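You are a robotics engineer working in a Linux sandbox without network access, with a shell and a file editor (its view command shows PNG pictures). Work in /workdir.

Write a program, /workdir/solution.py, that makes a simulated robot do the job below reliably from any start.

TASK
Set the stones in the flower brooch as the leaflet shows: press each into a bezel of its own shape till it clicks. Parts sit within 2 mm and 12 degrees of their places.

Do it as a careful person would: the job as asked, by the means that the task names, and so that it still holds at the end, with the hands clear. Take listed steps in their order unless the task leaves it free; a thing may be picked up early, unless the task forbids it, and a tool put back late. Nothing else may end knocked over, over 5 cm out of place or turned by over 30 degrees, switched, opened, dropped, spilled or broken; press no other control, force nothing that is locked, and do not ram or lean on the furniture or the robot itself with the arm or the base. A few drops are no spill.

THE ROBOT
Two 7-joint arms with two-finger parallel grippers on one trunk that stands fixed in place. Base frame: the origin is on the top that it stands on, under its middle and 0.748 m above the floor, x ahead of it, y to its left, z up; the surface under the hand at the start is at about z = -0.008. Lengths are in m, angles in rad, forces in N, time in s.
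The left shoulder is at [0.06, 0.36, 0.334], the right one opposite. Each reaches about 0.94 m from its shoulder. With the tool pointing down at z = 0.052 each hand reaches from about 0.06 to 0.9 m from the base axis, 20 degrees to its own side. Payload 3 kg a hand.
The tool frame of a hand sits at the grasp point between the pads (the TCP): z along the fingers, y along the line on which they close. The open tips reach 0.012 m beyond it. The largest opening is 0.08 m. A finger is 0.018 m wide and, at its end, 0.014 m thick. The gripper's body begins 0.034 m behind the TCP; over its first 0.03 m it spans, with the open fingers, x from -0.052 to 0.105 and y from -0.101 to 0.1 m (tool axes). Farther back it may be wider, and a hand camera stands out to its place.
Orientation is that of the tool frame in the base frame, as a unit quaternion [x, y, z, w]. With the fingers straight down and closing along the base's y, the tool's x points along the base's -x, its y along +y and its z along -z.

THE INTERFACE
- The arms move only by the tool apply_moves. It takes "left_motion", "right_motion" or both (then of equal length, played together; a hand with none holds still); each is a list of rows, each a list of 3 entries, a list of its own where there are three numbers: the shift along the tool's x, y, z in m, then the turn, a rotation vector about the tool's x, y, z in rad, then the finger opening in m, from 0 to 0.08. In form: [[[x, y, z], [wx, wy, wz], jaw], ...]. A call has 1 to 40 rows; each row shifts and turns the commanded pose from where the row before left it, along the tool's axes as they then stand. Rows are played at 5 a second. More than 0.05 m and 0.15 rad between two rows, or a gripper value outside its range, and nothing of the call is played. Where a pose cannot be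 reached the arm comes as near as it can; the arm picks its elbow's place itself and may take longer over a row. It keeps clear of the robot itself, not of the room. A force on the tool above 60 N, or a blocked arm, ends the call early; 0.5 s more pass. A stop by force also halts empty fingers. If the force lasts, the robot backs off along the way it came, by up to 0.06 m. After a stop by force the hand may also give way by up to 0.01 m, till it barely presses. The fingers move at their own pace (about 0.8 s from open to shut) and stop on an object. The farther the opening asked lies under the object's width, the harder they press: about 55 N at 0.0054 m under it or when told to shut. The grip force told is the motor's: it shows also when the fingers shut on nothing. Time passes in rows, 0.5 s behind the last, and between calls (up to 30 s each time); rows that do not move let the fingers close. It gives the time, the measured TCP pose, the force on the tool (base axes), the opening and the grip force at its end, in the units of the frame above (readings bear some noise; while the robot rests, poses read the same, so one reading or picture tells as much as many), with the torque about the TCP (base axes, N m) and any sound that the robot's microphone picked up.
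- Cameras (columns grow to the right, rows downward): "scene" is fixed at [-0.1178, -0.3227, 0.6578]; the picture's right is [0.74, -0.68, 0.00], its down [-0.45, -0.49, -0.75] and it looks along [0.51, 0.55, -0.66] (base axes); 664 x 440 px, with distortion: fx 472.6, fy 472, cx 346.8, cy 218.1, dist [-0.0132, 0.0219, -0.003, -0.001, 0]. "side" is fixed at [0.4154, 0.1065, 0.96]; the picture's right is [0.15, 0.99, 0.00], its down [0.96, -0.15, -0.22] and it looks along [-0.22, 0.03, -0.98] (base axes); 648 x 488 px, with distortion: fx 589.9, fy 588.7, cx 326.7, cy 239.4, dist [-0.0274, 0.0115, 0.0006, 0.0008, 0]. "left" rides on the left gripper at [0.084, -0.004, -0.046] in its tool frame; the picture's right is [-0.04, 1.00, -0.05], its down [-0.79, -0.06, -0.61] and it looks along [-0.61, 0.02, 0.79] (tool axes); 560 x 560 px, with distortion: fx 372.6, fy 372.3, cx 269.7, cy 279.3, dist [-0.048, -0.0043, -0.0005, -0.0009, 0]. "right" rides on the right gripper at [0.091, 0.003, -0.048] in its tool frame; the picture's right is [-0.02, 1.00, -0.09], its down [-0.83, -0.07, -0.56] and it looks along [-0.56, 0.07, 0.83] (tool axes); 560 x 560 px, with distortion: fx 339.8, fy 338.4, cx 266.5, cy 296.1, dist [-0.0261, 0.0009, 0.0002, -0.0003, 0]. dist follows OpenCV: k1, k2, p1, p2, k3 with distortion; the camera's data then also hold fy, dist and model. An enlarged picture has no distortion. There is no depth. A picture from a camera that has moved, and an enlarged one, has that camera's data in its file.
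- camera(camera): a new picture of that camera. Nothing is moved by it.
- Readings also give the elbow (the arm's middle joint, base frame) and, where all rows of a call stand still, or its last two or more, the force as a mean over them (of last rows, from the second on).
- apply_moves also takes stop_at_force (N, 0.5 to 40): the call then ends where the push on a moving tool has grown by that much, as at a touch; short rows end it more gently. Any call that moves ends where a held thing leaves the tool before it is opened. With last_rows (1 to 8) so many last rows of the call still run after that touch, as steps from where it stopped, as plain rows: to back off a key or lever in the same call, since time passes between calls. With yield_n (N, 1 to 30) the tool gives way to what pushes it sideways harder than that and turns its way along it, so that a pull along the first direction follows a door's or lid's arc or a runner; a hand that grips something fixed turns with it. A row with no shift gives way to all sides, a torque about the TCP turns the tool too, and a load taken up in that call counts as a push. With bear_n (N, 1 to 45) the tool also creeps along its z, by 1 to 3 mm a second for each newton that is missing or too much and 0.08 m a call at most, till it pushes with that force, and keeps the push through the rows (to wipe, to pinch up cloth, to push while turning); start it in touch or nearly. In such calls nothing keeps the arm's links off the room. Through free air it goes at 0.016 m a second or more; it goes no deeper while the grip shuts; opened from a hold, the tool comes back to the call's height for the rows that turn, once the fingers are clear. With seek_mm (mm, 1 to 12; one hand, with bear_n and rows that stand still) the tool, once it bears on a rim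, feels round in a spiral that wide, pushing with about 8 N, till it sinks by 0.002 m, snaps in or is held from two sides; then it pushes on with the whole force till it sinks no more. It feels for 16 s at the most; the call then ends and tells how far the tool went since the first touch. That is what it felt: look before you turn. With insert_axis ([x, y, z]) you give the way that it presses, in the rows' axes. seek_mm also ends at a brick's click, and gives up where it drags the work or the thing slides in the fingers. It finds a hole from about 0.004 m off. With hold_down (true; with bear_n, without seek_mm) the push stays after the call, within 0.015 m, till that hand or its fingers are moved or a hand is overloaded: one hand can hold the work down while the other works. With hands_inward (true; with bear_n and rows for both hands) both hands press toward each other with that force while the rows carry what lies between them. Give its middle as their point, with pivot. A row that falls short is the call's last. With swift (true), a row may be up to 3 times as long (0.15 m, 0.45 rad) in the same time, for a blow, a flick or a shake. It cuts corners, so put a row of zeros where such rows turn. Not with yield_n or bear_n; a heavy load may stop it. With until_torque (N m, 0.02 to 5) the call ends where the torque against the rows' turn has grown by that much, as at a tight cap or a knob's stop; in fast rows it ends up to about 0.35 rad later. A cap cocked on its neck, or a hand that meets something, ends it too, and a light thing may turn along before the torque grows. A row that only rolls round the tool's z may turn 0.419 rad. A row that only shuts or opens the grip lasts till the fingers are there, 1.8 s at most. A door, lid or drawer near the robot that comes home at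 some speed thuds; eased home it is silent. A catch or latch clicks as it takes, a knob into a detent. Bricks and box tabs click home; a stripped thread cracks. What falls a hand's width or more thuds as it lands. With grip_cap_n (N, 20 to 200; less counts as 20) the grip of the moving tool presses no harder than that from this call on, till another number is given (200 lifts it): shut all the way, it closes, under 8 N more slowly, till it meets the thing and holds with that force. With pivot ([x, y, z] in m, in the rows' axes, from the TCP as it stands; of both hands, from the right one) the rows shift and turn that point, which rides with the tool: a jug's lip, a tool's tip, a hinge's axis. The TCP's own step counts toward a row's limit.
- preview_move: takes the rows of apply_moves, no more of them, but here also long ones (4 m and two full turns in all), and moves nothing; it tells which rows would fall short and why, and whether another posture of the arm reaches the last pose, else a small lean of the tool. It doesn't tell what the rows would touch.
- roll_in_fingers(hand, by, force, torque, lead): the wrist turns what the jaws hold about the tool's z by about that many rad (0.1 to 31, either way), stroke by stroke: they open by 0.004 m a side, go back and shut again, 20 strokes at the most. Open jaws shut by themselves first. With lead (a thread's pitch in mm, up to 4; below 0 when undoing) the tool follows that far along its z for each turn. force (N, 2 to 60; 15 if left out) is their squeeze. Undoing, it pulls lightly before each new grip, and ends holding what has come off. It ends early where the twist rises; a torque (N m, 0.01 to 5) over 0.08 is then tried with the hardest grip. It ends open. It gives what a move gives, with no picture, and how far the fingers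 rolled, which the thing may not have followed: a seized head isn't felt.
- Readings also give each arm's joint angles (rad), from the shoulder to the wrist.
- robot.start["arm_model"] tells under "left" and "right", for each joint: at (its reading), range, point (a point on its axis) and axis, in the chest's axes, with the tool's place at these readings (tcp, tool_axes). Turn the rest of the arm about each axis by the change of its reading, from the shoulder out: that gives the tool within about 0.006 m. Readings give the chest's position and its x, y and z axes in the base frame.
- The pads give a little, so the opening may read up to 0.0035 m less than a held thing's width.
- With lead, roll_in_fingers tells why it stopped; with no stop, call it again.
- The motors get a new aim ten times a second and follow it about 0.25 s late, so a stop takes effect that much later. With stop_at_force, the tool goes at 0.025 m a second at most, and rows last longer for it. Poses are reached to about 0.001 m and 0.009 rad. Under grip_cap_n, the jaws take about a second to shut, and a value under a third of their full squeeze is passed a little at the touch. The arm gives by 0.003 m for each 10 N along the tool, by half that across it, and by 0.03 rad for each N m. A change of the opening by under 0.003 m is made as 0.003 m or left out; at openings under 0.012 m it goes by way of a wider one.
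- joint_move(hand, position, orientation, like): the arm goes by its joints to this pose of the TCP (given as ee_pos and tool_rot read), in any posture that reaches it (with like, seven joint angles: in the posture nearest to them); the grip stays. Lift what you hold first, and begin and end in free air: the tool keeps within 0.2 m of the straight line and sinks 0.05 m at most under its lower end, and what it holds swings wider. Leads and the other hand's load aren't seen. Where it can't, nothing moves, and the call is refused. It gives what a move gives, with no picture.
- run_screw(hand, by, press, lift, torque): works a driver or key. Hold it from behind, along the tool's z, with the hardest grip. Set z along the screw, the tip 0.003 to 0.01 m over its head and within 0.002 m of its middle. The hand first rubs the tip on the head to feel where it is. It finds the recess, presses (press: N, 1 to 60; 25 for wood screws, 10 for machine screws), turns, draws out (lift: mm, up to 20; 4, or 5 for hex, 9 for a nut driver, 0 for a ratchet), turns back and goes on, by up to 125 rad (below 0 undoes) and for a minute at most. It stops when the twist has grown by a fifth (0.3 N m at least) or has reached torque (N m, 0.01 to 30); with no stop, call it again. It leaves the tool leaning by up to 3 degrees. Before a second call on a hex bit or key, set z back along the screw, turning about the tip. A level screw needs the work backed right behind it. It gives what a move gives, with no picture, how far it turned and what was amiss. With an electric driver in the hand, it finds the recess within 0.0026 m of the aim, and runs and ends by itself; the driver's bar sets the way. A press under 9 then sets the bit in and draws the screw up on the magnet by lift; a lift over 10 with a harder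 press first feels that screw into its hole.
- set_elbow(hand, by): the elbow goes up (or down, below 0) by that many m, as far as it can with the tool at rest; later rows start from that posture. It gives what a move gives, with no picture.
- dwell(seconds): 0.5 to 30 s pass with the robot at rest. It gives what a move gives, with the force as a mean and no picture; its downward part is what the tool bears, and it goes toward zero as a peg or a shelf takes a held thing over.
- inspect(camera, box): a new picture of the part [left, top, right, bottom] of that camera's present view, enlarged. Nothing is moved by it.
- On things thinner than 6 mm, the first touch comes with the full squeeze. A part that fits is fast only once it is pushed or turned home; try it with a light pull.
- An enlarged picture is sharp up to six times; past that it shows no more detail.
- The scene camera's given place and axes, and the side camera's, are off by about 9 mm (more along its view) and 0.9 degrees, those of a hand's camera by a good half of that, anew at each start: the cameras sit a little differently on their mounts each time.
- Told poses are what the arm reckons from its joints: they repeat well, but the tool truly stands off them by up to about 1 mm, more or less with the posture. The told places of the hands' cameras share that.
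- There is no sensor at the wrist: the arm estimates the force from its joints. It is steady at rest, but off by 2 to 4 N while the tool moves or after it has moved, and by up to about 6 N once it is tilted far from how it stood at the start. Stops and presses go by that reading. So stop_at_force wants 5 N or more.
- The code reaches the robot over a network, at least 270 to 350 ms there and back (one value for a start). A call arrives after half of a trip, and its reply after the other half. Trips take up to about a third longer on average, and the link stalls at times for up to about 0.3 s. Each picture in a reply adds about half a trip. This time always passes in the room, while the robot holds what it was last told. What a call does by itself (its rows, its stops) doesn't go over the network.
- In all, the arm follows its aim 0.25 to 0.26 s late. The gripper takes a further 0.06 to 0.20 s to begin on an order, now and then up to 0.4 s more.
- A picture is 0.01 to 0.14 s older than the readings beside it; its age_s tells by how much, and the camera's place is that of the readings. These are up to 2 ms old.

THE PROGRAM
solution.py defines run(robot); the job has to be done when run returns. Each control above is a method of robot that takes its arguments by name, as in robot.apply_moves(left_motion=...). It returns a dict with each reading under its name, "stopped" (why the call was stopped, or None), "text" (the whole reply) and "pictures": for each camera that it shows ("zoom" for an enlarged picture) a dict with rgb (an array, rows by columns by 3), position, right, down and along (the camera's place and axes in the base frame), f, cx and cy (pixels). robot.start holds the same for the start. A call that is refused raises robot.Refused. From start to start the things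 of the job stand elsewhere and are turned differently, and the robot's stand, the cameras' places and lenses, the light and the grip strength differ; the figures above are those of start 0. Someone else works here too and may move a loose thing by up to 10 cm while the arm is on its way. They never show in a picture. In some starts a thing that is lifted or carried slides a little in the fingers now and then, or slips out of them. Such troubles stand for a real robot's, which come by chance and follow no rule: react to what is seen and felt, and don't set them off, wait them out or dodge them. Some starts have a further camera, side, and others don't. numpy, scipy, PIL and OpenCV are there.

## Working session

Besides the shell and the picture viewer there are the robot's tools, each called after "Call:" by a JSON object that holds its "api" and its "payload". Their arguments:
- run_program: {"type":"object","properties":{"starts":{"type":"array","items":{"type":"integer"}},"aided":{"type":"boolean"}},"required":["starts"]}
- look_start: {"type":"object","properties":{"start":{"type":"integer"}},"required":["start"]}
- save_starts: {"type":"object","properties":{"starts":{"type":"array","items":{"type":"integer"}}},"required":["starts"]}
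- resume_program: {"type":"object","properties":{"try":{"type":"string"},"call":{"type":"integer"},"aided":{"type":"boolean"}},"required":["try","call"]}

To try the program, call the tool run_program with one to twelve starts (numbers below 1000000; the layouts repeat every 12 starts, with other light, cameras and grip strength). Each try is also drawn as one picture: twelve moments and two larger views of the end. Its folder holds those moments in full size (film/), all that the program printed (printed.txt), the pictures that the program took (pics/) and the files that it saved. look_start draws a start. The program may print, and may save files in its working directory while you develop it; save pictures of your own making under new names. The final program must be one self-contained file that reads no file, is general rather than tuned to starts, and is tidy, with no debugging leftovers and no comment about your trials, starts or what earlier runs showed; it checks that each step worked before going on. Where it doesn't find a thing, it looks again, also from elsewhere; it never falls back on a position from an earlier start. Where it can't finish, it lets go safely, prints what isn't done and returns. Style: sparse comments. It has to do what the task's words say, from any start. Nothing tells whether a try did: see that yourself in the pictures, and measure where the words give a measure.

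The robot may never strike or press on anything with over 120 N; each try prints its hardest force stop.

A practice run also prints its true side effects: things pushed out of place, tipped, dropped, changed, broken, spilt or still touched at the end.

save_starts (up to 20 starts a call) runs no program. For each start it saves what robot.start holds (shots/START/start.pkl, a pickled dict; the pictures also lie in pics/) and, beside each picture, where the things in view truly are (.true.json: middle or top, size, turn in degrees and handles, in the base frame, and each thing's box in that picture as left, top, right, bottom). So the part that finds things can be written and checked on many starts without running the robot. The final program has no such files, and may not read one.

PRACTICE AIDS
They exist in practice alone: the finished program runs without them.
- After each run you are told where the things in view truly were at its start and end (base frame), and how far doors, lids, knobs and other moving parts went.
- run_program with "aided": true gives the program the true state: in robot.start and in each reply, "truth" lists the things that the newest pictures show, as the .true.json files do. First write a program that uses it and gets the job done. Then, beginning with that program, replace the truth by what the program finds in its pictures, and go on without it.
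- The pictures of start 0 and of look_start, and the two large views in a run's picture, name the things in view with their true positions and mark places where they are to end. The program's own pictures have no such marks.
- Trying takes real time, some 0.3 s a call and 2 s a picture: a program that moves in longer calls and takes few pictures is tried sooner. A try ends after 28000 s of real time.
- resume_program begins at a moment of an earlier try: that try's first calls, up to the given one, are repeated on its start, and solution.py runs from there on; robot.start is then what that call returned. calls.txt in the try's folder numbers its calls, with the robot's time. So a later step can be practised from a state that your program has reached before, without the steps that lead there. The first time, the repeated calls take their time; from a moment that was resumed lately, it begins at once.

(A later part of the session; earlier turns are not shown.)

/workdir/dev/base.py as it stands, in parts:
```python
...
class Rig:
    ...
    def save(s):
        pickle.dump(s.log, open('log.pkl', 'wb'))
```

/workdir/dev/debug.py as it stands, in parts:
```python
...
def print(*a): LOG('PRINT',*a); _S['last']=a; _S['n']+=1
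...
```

Call:
{"api": "run_program", "payload": {"starts": [3600,3601,3602,3603,3604,3605,3606,3607,3608,3609,3610,3611], "aided": false}}

```text
start 3600: the program ran to its end; ended at 737 s after 479 calls; force stops 0; side effects: none; picture: runs/042_start3600/film.png
truly, at the start (base frame, m): blue petal stone middle [0.447, 0.024, -0.003], turned -119.0 degrees; blue petal stone middle [0.103, 0.241, -0.003], turned -159.0 degrees; blue petal stone middle [0.351, -0.029, 0.009], turned -164.0 degrees; blue petal stone middle [0.418, 0.073, -0.003], turned -164.0 degrees; blue petal stone middle [0.349, 0.188, 0.009], turned 92.0 degrees; green leaf stone middle [0.356, 0.083, 0.009], turned -124.0 degrees; green leaf stone middle [0.365, 0.276, 0.009], turned -146.0 degrees; pink bud stone middle [0.218, 0.045, 0.009], turned 146.0 degrees; pink bud stone middle [0.107, -0.045, -0.003], turned -47.0 degrees; brooch pearl middle [0.215, 0.204, 0.011], turned -60.0 degrees; leaflet middle [0.648, -0.316, 0.127], turned -81.0 degrees; leaflet middle [0.579, 0.139, 0.127], turned -87.0 degrees; pink tiara crystal middle [0.389, -0.178, 0.008], turned -46.0 degrees; green tiara crystal middle [0.393, -0.226, 0.008], turned -66.0 degrees; round tiara pearl middle [0.349, -0.23, 0.009], turned -86.0 degrees; round tiara pearl middle [0.303, -0.189, 0.009], turned -86.0 degrees
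truly, at the end (base frame, m): blue petal stone middle [0.275, 0.166, 0.026], turned -87.0 degrees; blue petal stone middle [0.263, 0.118, 0.026], turned 59.0 degrees; blue petal stone middle [0.293, 0.12, 0.026], turned 129.0 degrees; blue petal stone middle [0.252, 0.147, 0.026], turned -14.0 degrees; blue petal stone middle [0.301, 0.15, 0.026], turned -159.0 degrees; green leaf stone middle [0.298, 0.085, 0.026], turned 145.0 degrees; green leaf stone middle [0.262, 0.082, 0.026], turned -136.0 degrees; pink bud stone middle [0.269, 0.057, 0.026], turned 94.0 degrees; pink bud stone middle [0.295, 0.058, 0.026], turned 33.0 degrees; brooch pearl middle [0.277, 0.14, 0.028], turned -58.0 degrees; leaflet middle [0.648, -0.316, 0.127], turned -81.0 degrees; purple cloth middle [0.423, 0.726, 0.015], its own corners [[0.414, 0.737, -0.008], [0.392, 0.629, 0.004], [0.386, 0.68, 0.048], [0.488, 0.845, -0.008]], 26% lying open; green tiara crystal middle [0.393, -0.226, 0.008], turned -66.0 degrees; pink tiara crystal middle [0.389, -0.178, 0.008], turned -46.0 degrees; round tiara pearl middle [0.349, -0.23, 0.009], turned -86.0 degrees
petal: no bezel is in reach
all stones are set

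start 3601: the program ran to its end; ended at 761 s after 486 calls; force stops 0; side effects: none; picture: runs/042_start3601/film.png
truly, at the start (base frame, m): blue petal stone middle [0.351, 0.158, 0.015], turned -39.0 degrees; blue petal stone middle [0.139, 0.19, 0.004], turned 51.0 degrees; blue petal stone middle [0.316, -0.072, 0.015], turned -95.0 degrees; blue petal stone middle [0.123, -0.084, 0.004], turned -60.0 degrees; blue petal stone middle [0.146, 0.108, 0.004], turned -90.0 degrees; green leaf stone middle [0.095, 0.069, 0.004], turned -114.0 degrees; green leaf stone middle [0.386, -0.054, 0.004], turned -92.0 degrees; pink bud stone middle [0.365, 0.014, 0.015], turned -142.0 degrees; pink bud stone middle [0.333, 0.261, 0.015], turned -16.0 degrees; brooch pearl middle [0.268, 0.334, 0.005], turned 162.0 degrees; leaflet middle [0.523, 0.132, 0.127], turned -96.0 degrees; pink tiara crystal middle [0.323, -0.168, 0.015], turned -56.0 degrees; green tiara crystal middle [0.318, -0.216, 0.015], turned -76.0 degrees; round tiara pearl middle [0.273, -0.212, 0.016], turned -96.0 degrees; round tiara pearl middle [0.235, -0.163, 0.016], turned -96.0 degrees; leaflet middle [0.56, -0.42, 0.127], turned -92.0 degrees
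truly, at the end (base frame, m): blue petal stone middle [0.245, 0.123, 0.03], turned -23.0 degrees; blue petal stone middle [0.279, 0.093, 0.03], turned 120.0 degrees; blue petal stone middle [0.269, 0.137, 0.03], turned -94.0 degrees; blue petal stone middle [0.251, 0.096, 0.03], turned 49.0 degrees; blue petal stone middle [0.29, 0.119, 0.03], turned -168.0 degrees; green leaf stone middle [0.245, 0.064, 0.03], turned -146.0 degrees; green leaf stone middle [0.278, 0.061, 0.03], turned 135.0 degrees; pink bud stone middle [0.272, 0.038, 0.03], turned -96.0 degrees; pink bud stone middle [0.247, 0.04, 0.03], turned 54.0 degrees; brooch pearl middle [0.267, 0.114, 0.032], turned -53.0 degrees; leaflet middle [0.56, -0.42, 0.127], turned -92.0 degrees; purple cloth middle [0.51, 0.686, 0.022], its own corners [[0.502, 0.698, -0.001], [0.463, 0.595, 0.011], [0.465, 0.647, 0.055], [0.593, 0.792, -0.001]], 26% lying open; green tiara crystal middle [0.318, -0.216, 0.015], turned -76.0 degrees; pink tiara crystal middle [0.323, -0.168, 0.015], turned -56.0 degrees
all stones are set

start 3602: the program ran to its end; ended at 555 s after 365 calls; force stops 0; side effects: none; picture: runs/042_start3602/film.png
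truly, at the start (base frame, m): blue petal stone middle [0.23, 0.081, 0.012], turned 5.0 degrees; blue petal stone middle [0.365, 0.25, 0.012], turned -140.0 degrees; blue petal stone middle [0.396, 0.046, 0.012], turned 40.0 degrees; blue petal stone middle [0.173, 0.034, 0.0], turned 23.0 degrees; blue petal stone middle [0.403, 0.24, 0.012], turned 159.0 degrees; green leaf stone middle [0.078, 0.103, 0.0], turned -107.0 degrees; green leaf stone middle [0.37, 0.164, 0.012], turned -169.0 degrees; pink bud stone middle [0.065, 0.209, 0.0], turned 35.0 degrees; pink bud stone middle [0.163, 0.188, 0.0], turned -154.0 degrees; brooch pearl middle [0.33, 0.387, 0.001], turned 2.0 degrees; leaflet middle [0.632, 0.162, 0.125], turned -85.0 degrees; pink tiara crystal middle [0.393, -0.138, 0.011], turned -38.0 degrees; green tiara crystal middle [0.403, -0.184, 0.011], turned -58.0 degrees; round tiara pearl middle [0.361, -0.194, 0.012], turned -78.0 degrees; brooch frame middle [0.295, 0.118, 0.02], turned -87.0 degrees; round tiara pearl middle [0.31, -0.16, 0.012], turned -78.0 degrees
truly, at the end (base frame, m): blue petal stone middle [0.27, 0.148, 0.028], turned -15.0 degrees; blue petal stone middle [0.317, 0.151, 0.028], turned -158.0 degrees; blue petal stone middle [0.281, 0.121, 0.028], turned 57.0 degrees; blue petal stone middle [0.293, 0.167, 0.028], turned -87.0 degrees; blue petal stone middle [0.31, 0.123, 0.028], turned 130.0 degrees; green leaf stone middle [0.315, 0.089, 0.028], turned 143.0 degrees; green leaf stone middle [0.28, 0.087, 0.028], turned -137.0 degrees; pink bud stone middle [0.286, 0.063, 0.028], turned 123.0 degrees; pink bud stone middle [0.312, 0.065, 0.028], turned 155.0 degrees; brooch pearl middle [0.294, 0.142, 0.029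], turned 7.0 degrees; leaflet middle [0.656, -0.285, 0.125], turned -78.0 degrees; purple cloth middle [0.433, 0.727, 0.018], its own corners [[0.423, 0.737, -0.005], [0.403, 0.629, 0.007], [0.395, 0.681, 0.051], [0.497, 0.846, -0.005]], 26% lying open; green tiara crystal middle [0.403, -0.184, 0.011], turned -58.0 degrees; round tiara pearl middle [0.361, -0.194, 0.012], turned -78.0 degrees; pink tiara crystal middle [0.393, -0.138, 0.011], turned -38.0 degrees; blue project board middle [0.367, -0.312, 0.004], turned -78.0 degrees
all stones are set

start 3603: the program ran to its end; ended at 652 s after 415 calls; force stops 0; side effects: none; picture: runs/042_start3603/film.png
truly, at the start (base frame, m): blue petal stone middle [0.208, -0.054, 0.015], turned -48.0 degrees; blue petal stone middle [0.206, 0.219, 0.002], turned -53.0 degrees; blue petal stone middle [0.423, 0.212, 0.015], turned -19.0 degrees; blue petal stone middle [0.295, -0.076, 0.015], turned -161.0 degrees; blue petal stone middle [0.115, 0.099, 0.002], turned 146.0 degrees; green leaf stone middle [0.342, -0.092, 0.015], turned 109.0 degrees; green leaf stone middle [0.086, 0.146, 0.002], turned 140.0 degrees; pink bud stone middle [0.397, 0.229, 0.015], turned 141.0 degrees; pink bud stone middle [0.437, 0.057, 0.002], turned -27.0 degrees; brooch pearl middle [0.2, 0.139, 0.004], turned -48.0 degrees; leaflet middle [0.572, 0.077, 0.132], turned -93.0 degrees; purple cloth middle [0.519, 0.686, 0.02], its own corners [[0.511, 0.697, -0.003], [0.474, 0.594, 0.009], [0.475, 0.646, 0.053], [0.6, 0.794, -0.003]], 26% lying open; pink tiara crystal middle [0.387, -0.185, 0.013], turned -54.0 degrees; brooch frame middle [0.29, 0.078, 0.024], turned -95.0 degrees; black project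 board middle [0.31, 0.077, 0.01], turned -95.0 degrees; green tiara crystal middle [0.383, -0.232, 0.013], turned -74.0 degrees
truly, at the end (base frame, m): blue petal stone middle [0.267, 0.114, 0.032], turned -23.0 degrees; blue petal stone middle [0.275, 0.084, 0.032], turned 50.0 degrees; blue petal stone middle [0.294, 0.13, 0.032], turned -96.0 degrees; blue petal stone middle [0.317, 0.11, 0.032], turned -166.0 degrees; blue petal stone middle [0.305, 0.082, 0.032], turned 122.0 degrees; green leaf stone middle [0.305, 0.046, 0.032], turned 134.0 degrees; green leaf stone middle [0.269, 0.049, 0.032], turned 35.0 degrees; pink bud stone middle [0.298, 0.02, 0.032], turned 144.0 degrees; pink bud stone middle [0.271, 0.022, 0.032], turned 114.0 degrees; brooch pearl middle [0.292, 0.104, 0.033], turned -52.0 degrees; leaflet middle [0.603, -0.365, 0.132], turned -94.0 degrees; green tiara crystal middle [0.383, -0.232, 0.013], turned -74.0 degrees; pink tiara crystal middle [0.387, -0.185, 0.013], turned -54.0 degrees; purple cloth middle [0.519, 0.686, 0.02], its own corners [[0.511, 0.697, -0.003], [0.474, 0.594, 0.009], [0.475, 0.646, 0.053], [0.6, 0.794, -0.003]], 26% lying open; round tiara pearl middle [0.34, -0.23, 0.014], turned -94.0 degrees
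petal: no stone shows where one was expected
all stones are set

start 3604: the program ran to its end; ended at 786 s after 473 calls; force stops 0; side effects: none; picture: runs/042_start3604/film.png
truly, at the start (base frame, m): blue petal stone middle [0.186, 0.172, -0.003], turned -63.0 degrees; blue petal stone middle [0.431, 0.159, 0.01], turned 98.0 degrees; blue petal stone middle [0.491, -0.101, -0.003], turned -33.0 degrees; blue petal stone middle [0.164, 0.009, -0.003], turned 55.0 degrees; blue petal stone middle [0.411, -0.039, 0.01], turned 114.0 degrees; green leaf stone middle [0.475, 0.161, -0.003], turned -113.0 degrees; green leaf stone middle [0.189, 0.093, -0.003], turned -68.0 degrees; pink bud stone middle [0.452, 0.023, -0.003], turned -115.0 degrees; pink bud stone middle [0.425, 0.117, 0.01], turned 26.0 degrees; brooch pearl middle [0.421, 0.248, 0.011], turned -137.0 degrees; leaflet middle [0.606, 0.185, 0.121], turned -96.0 degrees; leaflet middle [0.599, -0.361, 0.121], turned -95.0 degrees; pink tiara crystal middle [0.369, -0.158, 0.008], turned -62.0 degrees; green tiara crystal middle [0.359, -0.207, 0.008], turned -82.0 degrees; round tiara pearl middle [0.314, -0.198, 0.01], turned -102.0 degrees; brooch frame middle [0.315, 0.124, 0.019], turned -98.0 degrees
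truly, at the end (base frame, m): blue petal stone middle [0.322, 0.177, 0.026], turned -98.0 degrees; blue petal stone middle [0.295, 0.162, 0.026], turned -25.0 degrees; blue petal stone middle [0.345, 0.155, 0.026], turned -169.0 degrees; blue petal stone middle [0.301, 0.131, 0.026], turned 46.0 degrees; blue petal stone middle [0.331, 0.127, 0.026], turned 118.0 degrees; green leaf stone middle [0.293, 0.096, 0.026], turned -147.0 degrees; green leaf stone middle [0.329, 0.091, 0.026], turned -48.0 degrees; pink bud stone middle [0.321, 0.066, 0.026], turned -67.0 degrees; pink bud stone middle [0.294, 0.069, 0.026], turned 141.0 degrees; brooch pearl middle [0.319, 0.151, 0.028], turned -147.0 degrees; leaflet middle [0.599, -0.361, 0.121], turned -95.0 degrees; green tiara crystal middle [0.359, -0.207, 0.008], turned -82.0 degrees; pink tiara crystal middle [0.369, -0.158, 0.008], turned -62.0 degrees
petal: the stone is no longer under the hand
petal: no stone shows where one was expected
petal: the stone has shifted in the fingers
all stones are set

start 3605: the program ran to its end; ended at 792 s after 473 calls; force stops 0; side effects: none; picture: runs/042_start3605/film.png
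truly, at the start (base frame, m): blue petal stone middle [0.49, 0.156, 0.005], turned -98.0 degrees; blue petal stone middle [0.279, 0.549, 0.005], turned -173.0 degrees; blue petal stone middle [0.446, 0.057, 0.005], turned -116.0 degrees; blue petal stone middle [0.23, 0.426, 0.005], turned 123.0 degrees; blue petal stone middle [0.319, 0.087, 0.005], turned 140.0 degrees; green leaf stone middle [0.165, 0.237, 0.005], turned 45.0 degrees; green leaf stone middle [0.483, 0.429, 0.017], turned -163.0 degrees; pink bud stone middle [0.22, 0.283, 0.005], turned 169.0 degrees; pink bud stone middle [0.256, 0.385, 0.005], turned 168.0 degrees; brooch pearl middle [0.385, 0.378, 0.018], turned -59.0 degrees; pink tiara crystal middle [0.376, 0.025, 0.017], turned -63.0 degrees; leaflet middle [0.675, 0.282, 0.135], turned -107.0 degrees; green tiara crystal middle [0.365, -0.024, 0.017], turned -83.0 degrees; round tiara pearl middle [0.32, -0.014, 0.018], turned -103.0 degrees; leaflet middle [0.596, -0.207, 0.135], turned -103.0 degrees; round tiara pearl middle [0.287, 0.041, 0.018], turned -103.0 degrees
truly, at the end (base frame, m): blue petal stone middle [0.333, 0.299, 0.032], turned 41.0 degrees; blue petal stone middle [0.361, 0.292, 0.032], turned 112.0 degrees; blue petal stone middle [0.357, 0.338, 0.032], turned -103.0 degrees; blue petal stone middle [0.376, 0.317, 0.032], turned -176.0 degrees; blue petal stone middle [0.331, 0.327, 0.032], turned -31.0 degrees; green leaf stone middle [0.323, 0.267, 0.032], turned -153.0 degrees; green leaf stone middle [0.356, 0.259, 0.032], turned -53.0 degrees; pink bud stone middle [0.322, 0.242, 0.032], turned 166.0 degrees; pink bud stone middle [0.346, 0.237, 0.032], turned 46.0 degrees; brooch pearl middle [0.352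, 0.315, 0.033], turned -167.0 degrees; leaflet middle [0.596, -0.207, 0.135], turned -103.0 degrees; large blue tiara crystal middle [0.317, -0.261, 0.018], turned -43.0 degrees
all stones are set

start 3606: the program ran to its end; ended at 688 s after 424 calls; force stops 0; side effects: none; picture: runs/042_start3606/film.png
truly, at the start (base frame, m): blue petal stone middle [0.491, 0.199, -0.002], turned -37.0 degrees; blue petal stone middle [0.196, 0.34, -0.002], turned 137.0 degrees; blue petal stone middle [0.25, 0.181, 0.009], turned -164.0 degrees; blue petal stone middle [0.429, 0.366, 0.009], turned -143.0 degrees; blue petal stone middle [0.479, 0.125, -0.002], turned -8.0 degrees; green leaf stone middle [0.493, 0.244, -0.002], turned -9.0 degrees; green leaf stone middle [0.362, 0.164, 0.009], turned 44.0 degrees; pink bud stone middle [0.178, 0.2, -0.002], turned 160.0 degrees; pink bud stone middle [0.088, 0.153, -0.002], turned 80.0 degrees; brooch pearl middle [0.488, 0.295, -0.001], turned -37.0 degrees; leaflet middle [0.653, 0.286, 0.128], turned -96.0 degrees; leaflet middle [0.636, -0.202, 0.128], turned -90.0 degrees; brooch frame middle [0.319, 0.265, 0.018], turned -92.0 degrees; pink tiara crystal middle [0.335, -0.008, 0.009], turned -43.0 degrees; black project board middle [0.338, 0.265, 0.005], turned -92.0 degrees; green tiara crystal middle [0.341, -0.057, 0.009], turned -63.0 degrees
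truly, at the end (base frame, m): blue petal stone middle [0.296, 0.298, 0.025], turned -20.0 degrees; blue petal stone middle [0.333, 0.269, 0.025], turned 123.0 degrees; blue petal stone middle [0.32, 0.314, 0.025], turned -92.0 degrees; blue petal stone middle [0.343, 0.296, 0.025], turned -164.0 degrees; blue petal stone middle [0.304, 0.27, 0.025], turned 52.0 degrees; green leaf stone middle [0.3, 0.236, 0.025], turned 37.0 degrees; green leaf stone middle [0.335, 0.234, 0.025], turned -42.0 degrees; pink bud stone middle [0.304, 0.211, 0.025], turned 147.0 degrees; pink bud stone middle [0.329, 0.21, 0.025], turned 27.0 degrees; brooch pearl middle [0.319, 0.289, 0.027], turned -9.0 degrees; leaflet middle [0.636, -0.202, 0.128], turned -90.0 degrees; large blue tiara crystal middle [0.376, -0.295, 0.01], turned -23.0 degrees
all stones are set

start 3607: the program ran to its end; ended at 729 s after 481 calls; force stops 0; side effects: none; picture: runs/042_start3607/film.png
truly, at the start (base frame, m): blue petal stone middle [0.096, 0.111, 0.002], turned -175.0 degrees; blue petal stone middle [0.017, 0.148, 0.002], turned 80.0 degrees; blue petal stone middle [0.354, 0.056, 0.014], turned -157.0 degrees; blue petal stone middle [0.291, 0.275, 0.002], turned -6.0 degrees; blue petal stone middle [0.11, 0.157, 0.002], turned -89.0 degrees; green leaf stone middle [0.387, 0.016, 0.014], turned 9.0 degrees; green leaf stone middle [0.368, 0.14, 0.014], turned 85.0 degrees; pink bud stone middle [0.462, 0.231, 0.002], turned -4.0 degrees; pink bud stone middle [0.357, -0.068, 0.014], turned -82.0 degrees; brooch pearl middle [0.151, 0.125, 0.003], turned 140.0 degrees; leaflet middle [0.611, 0.101, 0.129], turned -86.0 degrees; pink tiara crystal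 middle [0.446, -0.233, 0.014], turned -70.0 degrees; purple cloth middle [0.453, 0.703, 0.02], its own corners [[0.444, 0.714, -0.002], [0.417, 0.608, 0.009], [0.413, 0.66, 0.053], [0.525, 0.818, -0.002]], 26% lying open; round tiara pearl middle [0.36, -0.206, 0.015], turned -110.0 degrees; round tiara pearl middle [0.316, -0.186, 0.015], turned -110.0 degrees; brooch frame middle [0.277, 0.07, 0.022], turned -90.0 degrees
truly, at the end (base frame, m): blue petal stone middle [0.291, 0.074, 0.029], turned 126.0 degrees; blue petal stone middle [0.263, 0.074, 0.029], turned 54.0 degrees; blue petal stone middle [0.3, 0.101, 0.029], turned -162.0 degrees; blue petal stone middle [0.254, 0.101, 0.029], turned -18.0 degrees; blue petal stone middle [0.277, 0.117, 0.029], turned -89.0 degrees; green leaf stone middle [0.261, 0.041, 0.029], turned 40.0 degrees; green leaf stone middle [0.294, 0.041, 0.029], turned 140.0 degrees; pink bud stone middle [0.265, 0.018, 0.029], turned 120.0 degrees; pink bud stone middle [0.29, 0.018, 0.029], turned -59.0 degrees; brooch pearl middle [0.277, 0.094, 0.03], turned 108.0 degrees; leaflet middle [0.631, -0.336, 0.129], turned -89.0 degrees; pink tiara crystal middle [0.446, -0.233, 0.014], turned -70.0 degrees; purple cloth middle [0.453, 0.703, 0.02], its own corners [[0.444, 0.714, -0.002], [0.417, 0.608, 0.009], [0.413, 0.66, 0.053], [0.525, 0.818, -0.002]], 26% lying open; green tiara crystal middle [0.429, -0.28, 0.014], turned -90.0 degrees; round tiara pearl middle [0.386, -0.264, 0.015], turned -110.0 degrees; round tiara pearl middle [0.36, -0.206, 0.015], turned -110.0 degrees
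petal: no stone shows where one was expected
petal: no stone shows where one was expected
petal: no stone shows where one was expected
all stones are set

start 3608: the program ran to its end; ended at 592 s after 395 calls; force stops 0; side effects: none; picture: runs/042_start3608/film.png
truly, at the start (base frame, m): blue petal stone middle [0.354, 0.114, 0.017], turned -46.0 degrees; blue petal stone middle [0.293, 0.285, 0.017], turned -175.0 degrees; blue petal stone middle [0.32, 0.214, 0.017], turned 53.0 degrees; blue petal stone middle [0.187, -0.059, 0.017], turned 148.0 degrees; blue petal stone middle [0.087, 0.197, 0.005], turned 107.0 degrees; green leaf stone middle [0.168, 0.124, 0.017], turned -42.0 degrees; green leaf stone middle [0.225, -0.037, 0.017], turned 110.0 degrees; pink bud stone middle [0.098, 0.063, 0.005], turned -43.0 degrees; pink bud stone middle [0.265, -0.089, 0.005], turned 166.0 degrees; brooch pearl middle [0.305, 0.04, 0.018], turned -55.0 degrees; leaflet middle [0.55, 0.17, 0.128], turned -88.0 degrees; pink tiara crystal middle [0.309, -0.143, 0.016], turned -53.0 degrees; leaflet middle [0.565, -0.355, 0.128], turned -94.0 degrees; round tiara pearl middle [0.223, -0.143, 0.017], turned -93.0 degrees; brooch frame middle [0.24, 0.119, 0.025], turned -93.0 degrees; black project board middle [0.259, 0.12, 0.013], turned -93.0 degrees
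truly, at the end (base frame, m): blue petal stone middle [0.217, 0.153, 0.032], turned -20.0 degrees; blue petal stone middle [0.264, 0.152, 0.032], turned -163.0 degrees; blue petal stone middle [0.225, 0.125, 0.032], turned 52.0 degrees; blue petal stone middle [0.254, 0.124, 0.032], turned 123.0 degrees; blue petal stone middle [0.241, 0.169, 0.032], turned -91.0 degrees; green leaf stone middle [0.222, 0.091, 0.032], turned 38.0 degrees; green leaf stone middle [0.256, 0.09, 0.032], turned 138.0 degrees; pink bud stone middle [0.226, 0.067, 0.032], turned -152.0 degrees; pink bud stone middle [0.251, 0.066, 0.032], turned 117.0 degrees; brooch pearl middle [0.24, 0.145, 0.034], turned -57.0 degrees; leaflet middle [0.565, -0.355, 0.128], turned -94.0 degrees; purple cloth middle [0.462, 0.72, 0.023], its own corners [[0.453, 0.731, 0.0], [0.419, 0.627, 0.012], [0.418, 0.679, 0.056], [0.541, 0.83, 0.0]], 26% lying open
petal: no stone shows where one was expected
all stones are set

start 3609: the program ran to its end; ended at 783 s after 481 calls; force stops 0; side effects: none; picture: runs/042_start3609/film.png
truly, at the start (base frame, m): blue petal stone middle [0.379, 0.054, 0.014], turned 122.0 degrees; blue petal stone middle [0.49, 0.163, 0.001], turned 46.0 degrees; blue petal stone middle [0.466, 0.067, 0.001], turned 26.0 degrees; blue petal stone middle [0.424, 0.008, 0.014], turned 76.0 degrees; blue petal stone middle [0.328, 0.209, 0.014], turned 9.0 degrees; green leaf stone middle [0.484, 0.12, 0.001], turned 136.0 degrees; green leaf stone middle [0.193, 0.255, 0.001], turned 17.0 degrees; pink bud stone middle [0.393, 0.0, 0.014], turned 41.0 degrees; pink bud stone middle [0.397, 0.148, 0.014], turned 22.0 degrees; brooch pearl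 middle [0.458, 0.259, 0.016], turned 168.0 degrees; leaflet middle [0.622, 0.094, 0.131], turned -99.0 degrees; pink tiara crystal middle [0.368, -0.157, 0.012], turned -58.0 degrees; brooch frame middle [0.319, 0.105, 0.023], turned -98.0 degrees; black project board middle [0.34, 0.104, 0.01], turned -98.0 degrees; green tiara crystal middle [0.362, -0.204, 0.012], turned -78.0 degrees; leaflet middle [0.575, -0.367, 0.131], turned -91.0 degrees
truly, at the end (base frame, m): blue petal stone middle [0.348, 0.137, 0.031], turned -171.0 degrees; blue petal stone middle [0.326, 0.159, 0.031], turned -98.0 degrees; blue petal stone middle [0.304, 0.113, 0.031], turned 47.0 degrees; blue petal stone middle [0.335, 0.109, 0.031], turned 118.0 degrees; blue petal stone middle [0.298, 0.144, 0.031], turned -25.0 degrees; green leaf stone middle [0.333, 0.073, 0.031], turned 132.0 degrees; green leaf stone middle [0.296, 0.078, 0.031], turned -148.0 degrees; pink bud stone middle [0.324, 0.047, 0.031], turned 53.0 degrees; pink bud stone middle [0.297, 0.051, 0.031], turned -8.0 degrees; brooch pearl middle [0.322, 0.133, 0.032], turned 160.0 degrees; leaflet middle [0.575, -0.367, 0.131], turned -91.0 degrees; green tiara crystal middle [0.362, -0.204, 0.012], turned -78.0 degrees; pink tiara crystal middle [0.368, -0.157, 0.012], turned -58.0 degrees; round tiara pearl middle [0.319, -0.199, 0.013], turned -98.0 degrees
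all stones are set

start 3610: the program ran to its end; ended at 550 s after 362 calls; force stops 0; side effects: none; picture: runs/042_start3610/film.png
truly, at the start (base frame, m): blue petal stone middle [0.28, 0.397, 0.01], turned 148.0 degrees; blue petal stone middle [0.392, 0.561, -0.002], turned -68.0 degrees; blue petal stone middle [0.344, 0.147, 0.01], turned -32.0 degrees; blue petal stone middle [0.459, 0.334, 0.01], turned 103.0 degrees; blue petal stone middle [0.263, 0.235, 0.01], turned 91.0 degrees; green leaf stone middle [0.405, 0.471, 0.01], turned 75.0 degrees; green leaf stone middle [0.182, 0.158, -0.002], turned 109.0 degrees; pink bud stone middle [0.381, 0.395, 0.01], turned 159.0 degrees; pink bud stone middle [0.484, 0.188, -0.002], turned 3.0 degrees; brooch pearl middle [0.273, 0.334, 0.011], turned -177.0 degrees; pink tiara crystal middle [0.376, 0.051, 0.01], turned -62.0 degrees; leaflet middle [0.569, -0.153, 0.129], turned -108.0 degrees; green tiara crystal middle [0.366, 0.002, 0.01], turned -82.0 degrees; brooch frame middle [0.338, 0.306, 0.018], turned -104.0 degrees; round tiara pearl middle [0.321, 0.011, 0.011], turned -102.0 degrees; black project board middle [0.357, 0.303, 0.006], turned -104.0 degrees
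truly, at the end (base frame, m): blue petal stone middle [0.323, 0.343, 0.026], turned -31.0 degrees; blue petal stone middle [0.368, 0.332, 0.026], turned -176.0 degrees; blue petal stone middle [0.353, 0.308, 0.026], turned 112.0 degrees; blue petal stone middle [0.325, 0.314, 0.026], turned 42.0 degrees; blue petal stone middle [0.35, 0.354, 0.026], turned -104.0 degrees; green leaf stone middle [0.348, 0.274, 0.026], turned -54.0 degrees; green leaf stone middle [0.315, 0.282, 0.026], turned 27.0 degrees; pink bud stone middle [0.314, 0.258, 0.026], turned 106.0 degrees; pink bud stone middle [0.338, 0.252, 0.026], turned 16.0 degrees; brooch pearl middle [0.344, 0.33, 0.027], turned 169.0 degrees; leaflet middle [0.569, -0.153, 0.129], turned -108.0 degrees; large blue tiara crystal middle [0.318, -0.236, 0.011], turned -42.0 degrees
all stones are set

start 3611: the program ran to its end; ended at 581 s after 384 calls; force stops 0; side effects: none; picture: runs/042_start3611/film.png
truly, at the start (base frame, m): blue petal stone middle [0.303, -0.044, 0.015], turned -75.0 degrees; blue petal stone middle [0.07, 0.053, 0.002], turned -15.0 degrees; blue petal stone middle [0.367, -0.06, 0.015], turned 85.0 degrees; blue petal stone middle [0.284, 0.241, 0.015], turned 29.0 degrees; blue petal stone middle [0.119, 0.195, 0.002], turned -66.0 degrees; green leaf stone middle [0.229, -0.11, 0.015], turned 178.0 degrees; green leaf stone middle [0.338, 0.11, 0.015], turned 50.0 degrees; pink bud stone middle [0.345, 0.083, 0.015], turned 87.0 degrees; pink bud stone middle [0.218, 0.222, 0.015], turned -105.0 degrees; brooch pearl middle [0.303, 0.327, 0.003], turned 139.0 degrees; leaflet middle [0.525, 0.229, 0.129], turned -87.0 degrees; leaflet middle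 [0.682, -0.258, 0.129], turned -77.0 degrees; pink tiara crystal middle [0.405, -0.166, 0.012], turned -32.0 degrees; green tiara crystal middle [0.42, -0.211, 0.012], turned -52.0 degrees; round tiara pearl middle [0.378, -0.226, 0.013], turned -72.0 degrees; round tiara pearl middle [0.323, -0.196, 0.013], turned -72.0 degrees
truly, at the end (base frame, m): blue petal stone middle [0.261, 0.119, 0.032], turned -149.0 degrees; blue petal stone middle [0.232, 0.132, 0.032], turned -77.0 degrees; blue petal stone middle [0.258, 0.087, 0.032], turned 138.0 degrees; blue petal stone middle [0.211, 0.108, 0.032], turned -5.0 degrees; blue petal stone middle [0.227, 0.08, 0.032], turned 66.0 degrees; green leaf stone middle [0.269, 0.051, 0.032], turned 152.0 degrees; green leaf stone middle [0.232, 0.043, 0.032], turned 53.0 degrees; pink bud stone middle [0.27, 0.024, 0.032], turned 132.0 degrees; pink bud stone middle [0.243, 0.017, 0.032], turned -54.0 degrees; brooch pearl middle [0.238, 0.105, 0.034], turned 123.0 degrees; leaflet middle [0.682, -0.258, 0.129], turned -77.0 degrees; purple cloth middle [0.292, 0.721, 0.019], its own corners [[0.28, 0.73, -0.003], [0.276, 0.62, 0.008], [0.261, 0.67, 0.052], [0.337, 0.849, -0.003]], 26% lying open; green tiara crystal middle [0.42, -0.211, 0.012], turned -52.0 degrees; round tiara pearl middle [0.378, -0.226, 0.013], turned -72.0 degrees; pink tiara crystal middle [0.405, -0.166, 0.012], turned -32.0 degrees; green tiara crystal middle [0.332, -0.24, 0.012], turned -32.0 degrees
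all stones are set
```

```bash
cd /workdir && cmp solution.py tmp/final_v3.py && echo same && ls runs | tail -13 && ls runs/042_start3604 runs/042_start3604/film && for d in runs/042_*; do echo "== $d"; cat $d/printed.txt | tr '\n' ';'; echo; done; head -5 runs/042_start3604/calls.txt; grep -c -i thud runs/042_*/calls.txt
```

```text
same
041_start9
042_start3600
042_start3601
042_start3602
042_start3603
042_start3604
042_start3605
042_start3606
042_start3607
042_start3608
042_start3609
042_start3610
042_start3611
runs/042_start3604:
calls.txt
film
film.png
pics
printed.txt
solution.py

runs/042_start3604/film:
00_0s.png
01_35s.png
02_62s.png
03_95s.png
04_139s.png
05_175s.png
06_255s.png
07_323s.png
08_445s.png
09_611s.png
10_678s.png
11_786s.png
== runs/042_start3600
petal: no bezel is in reach;all stones are set;
== runs/042_start3601
all stones are set;
== runs/042_start3602
all stones are set;
== runs/042_start3603
petal: no stone shows where one was expected;all stones are set;
== runs/042_start3604
petal: the stone is no longer under the hand;petal: no stone shows where one was expected;petal: the stone has shifted in the fingers;all stones are set;
== runs/042_start3605
all stones are set;
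== runs/042_start3606
all stones are set;
== runs/042_start3607
petal: no stone shows where one was expected;petal: no stone shows where one was expected;petal: no stone shows where one was expected;all stones are set;
== runs/042_start3608
petal: no stone shows where one was expected;all stones are set;
== runs/042_start3609
all stones are set;
== runs/042_start3610
all stones are set;
== runs/042_start3611
all stones are set;
1 1.0 s apply_moves
2 2.3 s apply_moves
3 4.5 s joint_move
4 6.0 s apply_moves
5 6.5 s inspect
runs/042_start3600/calls.txt:0
runs/042_start3601/calls.txt:0
runs/042_start3602/calls.txt:0
runs/042_start3603/calls.txt:0
runs/042_start3604/calls.txt:0
runs/042_start3605/calls.txt:0
runs/042_start3606/calls.txt:0
runs/042_start3607/calls.txt:0
runs/042_start3608/calls.txt:0
runs/042_start3609/calls.txt:0
runs/042_start3610/calls.txt:0
runs/042_start3611/calls.txt:0
```

View /workdir/runs/042_start3604/film.png

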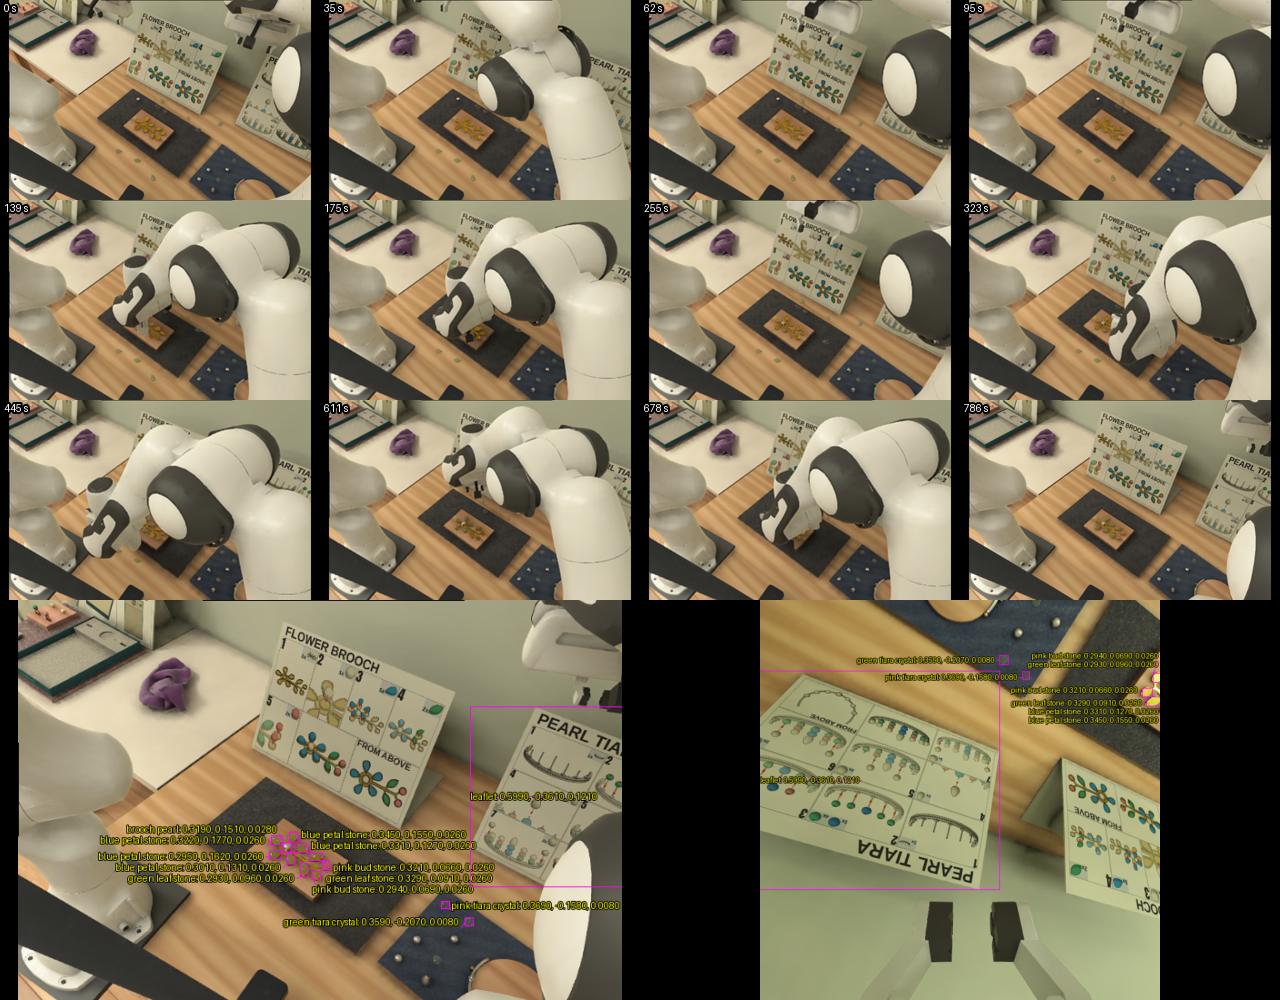

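```bash
cd /workdir && cat > dev/endchk.py <<'EOF'
import runpy, sys, numpy as np
from scipy.optimize import least_squares, linear_sum_assignment
S = runpy.run_path('/workdir/tmp/final_v3.py')
B = S['BEZELS']
# order in a line: 5 petals, 2 leaves, 2 buds, pearl; each x y z yaw (mm, deg)
kinds = ['petal']*5+['leaf']*2+['bud']*2+['pearl']
for line in open(sys.argv[1]):
    v = line.replace(',', ' ').split()
    if not v: continue
    name, A = v[0], np.array(v[1:], float).reshape(10, 4)
    M = np.array([[b[1]*1e3, b[2]*1e3] for b in B])
    d = A[7:9, :2].mean(0) - A[9, :2]
    yaw = np.arctan2(d[1], d[0]); s = np.linalg.norm(d)/80
    x0 = np.array([*(A[9, :2] + 0.3*d), yaw, s])
    def mod(x):
        c, sn = np.cos(x[2]), np.sin(x[2])
        return x[:2] + x[3]*M @ np.array([[c, sn], [-sn, c]])
    C = np.linalg.norm(A[:, None, :2]-mod(x0)[None], axis=2) + 1e3*np.array([[k != b[0] for b in B] for k in kinds])
    _, j = linear_sum_assignment(C)
    x = least_squares(lambda x: (mod(x)[j]-A[:, :2]).ravel(), x0).x
    r = np.linalg.norm(mod(x)[j]-A[:, :2], axis=1)
    ang = [abs((A[i, 3]-np.degrees(x[2]+B[j[i]][3]) + p/2) % p - p/2) for i, p in zip(range(7), [360]*5+[180]*2)]
    print(name, f'scale {x[3]:.3f} max xy {r.max():.1f} mm  max turn {max(ang):.1f} deg  z spread {np.ptp(A[:9,2]):.0f} mm  pearl +{A[9,2]-A[0,2]:.0f}  centre {x[0]:.0f},{x[1]:.0f} yaw {np.degrees(x[2]):.0f}')
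EOF
cat > tmp/end042.txt <<'EOF'
3600 275 166 26 -87, 263 118 26 59, 293 120 26 129, 252 147 26 -14, 301 150 26 -159, 298 85 26 145, 262 82 26 -136, 269 57 26 94, 295 58 26 33, 277 140 28 -58
3601 245 123 30 -23, 279 93 30 120, 269 137 30 -94, 251 96 30 49, 290 119 30 -168, 245 64 30 -146, 278 61 30 135, 272 38 30 -96, 247 40 30 54, 267 114 32 -53
3602 270 148 28 -15, 317 151 28 -158, 281 121 28 57, 293 167 28 -87, 310 123 28 130, 315 89 28 143, 280 87 28 -137, 286 63 28 123, 312 65 28 155, 294 142 29 7
3603 267 114 32 -23, 275 84 32 50, 294 130 32 -96, 317 110 32 -166, 305 82 32 122, 305 46 32 134, 269 49 32 35, 298 20 32 144, 271 22 32 114, 292 104 33 -52
3604 322 177 26 -98, 295 162 26 -25, 345 155 26 -169, 301 131 26 46, 331 127 26 118, 293 96 26 -147, 329 91 26 -48, 321 66 26 -67, 294 69 26 141, 319 151 28 -147
3605 333 299 32 41, 361 292 32 112, 357 338 32 -103, 376 317 32 -176, 331 327 32 -31, 323 267 32 -153, 356 259 32 -53, 322 242 32 166, 346 237 32 46, 352 315 33 -167
3606 296 298 25 -20, 333 269 25 123, 320 314 25 -92, 343 296 25 -164, 304 270 25 52, 300 236 25 37, 335 234 25 -42, 304 211 25 147, 329 210 25 27, 319 289 27 -9
3607 291 74 29 126, 263 74 29 54, 300 101 29 -162, 254 101 29 -18, 277 117 29 -89, 261 41 29 40, 294 41 29 140, 265 18 29 120, 290 18 29 -59, 277 94 30 108
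3608 217 153 32 -20, 264 152 32 -163, 225 125 32 52, 254 124 32 123, 241 169 32 -91, 222 91 32 38, 256 90 32 138, 226 67 32 -152, 251 66 32 117, 240 145 34 -57
3609 348 137 31 -171, 326 159 31 -98, 304 113 31 47, 335 109 31 118, 298 144 31 -25, 333 73 31 132, 296 78 31 -148, 324 47 31 53, 297 51 31 -8, 322 133 32 160
3610 323 343 26 -31, 368 332 26 -176, 353 308 26 112, 325 314 26 42, 350 354 26 -104, 348 274 26 -54, 315 282 26 27, 314 258 26 106, 338 252 26 16, 344 330 27 169
3611 261 119 32 -149, 232 132 32 -77, 258 87 32 138, 211 108 32 -5, 227 80 32 66, 269 51 32 152, 232 43 32 53, 270 24 32 132, 243 17 32 -54, 238 105 34 123
EOF
python dev/endchk.py tmp/end042.txt
python - <<'EOF'
from PIL import Image, ImageDraw
import glob
ims=[]
for d in sorted(glob.glob('/workdir/runs/042_*')):
    f=sorted(glob.glob(d+'/film/*.png'))[-1]
    im=Image.open(f).convert('RGB'); w,h=im.size
    im=im.crop((int(w*.2),0,int(w*.85),int(h*.62))).resize((500,330),Image.LANCZOS)
    ImageDraw.Draw(im).text((4,4),d[-4:],fill='red'); ims.append(im)
M=Image.new('RGB',(2000,990))
for i,im in enumerate(ims): M.paste(im,((i%4)*500,(i//4)*330))
M.save('/workdir/tmp/leaflets042.png')
EOF
```

```text
3600 scale 1.033 max xy 0.6 mm  max turn 1.5 deg  z spread 0 mm  pearl +2  centre 278,115 yaw -86
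3601 scale 0.940 max xy 0.5 mm  max turn 1.6 deg  z spread 0 mm  pearl +2  centre 265,91 yaw -96
3602 scale 0.982 max xy 0.6 mm  max turn 0.6 deg  z spread 0 mm  pearl +1  centre 296,119 yaw -86
3603 scale 1.039 max xy 0.6 mm  max turn 1.2 deg  z spread 0 mm  pearl +1  centre 290,79 yaw -95
3604 scale 1.048 max xy 0.7 mm  max turn 0.7 deg  z spread 0 mm  pearl +2  centre 315,126 yaw -98
3605 scale 0.965 max xy 0.5 mm  max turn 0.8 deg  z spread 0 mm  pearl +1  centre 346,292 yaw -103
3606 scale 0.986 max xy 0.7 mm  max turn 1.0 deg  z spread 0 mm  pearl +2  centre 318,266 yaw -92
3607 scale 0.949 max xy 0.5 mm  max turn 0.7 deg  z spread 0 mm  pearl +1  centre 277,71 yaw -90
3608 scale 0.980 max xy 0.6 mm  max turn 1.6 deg  z spread 0 mm  pearl +2  centre 240,121 yaw -91
3609 scale 1.054 max xy 0.6 mm  max turn 1.2 deg  z spread 0 mm  pearl +1  centre 319,108 yaw -98
3610 scale 0.969 max xy 0.5 mm  max turn 1.4 deg  z spread 0 mm  pearl +1  centre 338,308 yaw -103
3611 scale 1.083 max xy 0.6 mm  max turn 0.6 deg  z spread 0 mm  pearl +2  centre 243,80 yaw -78
```

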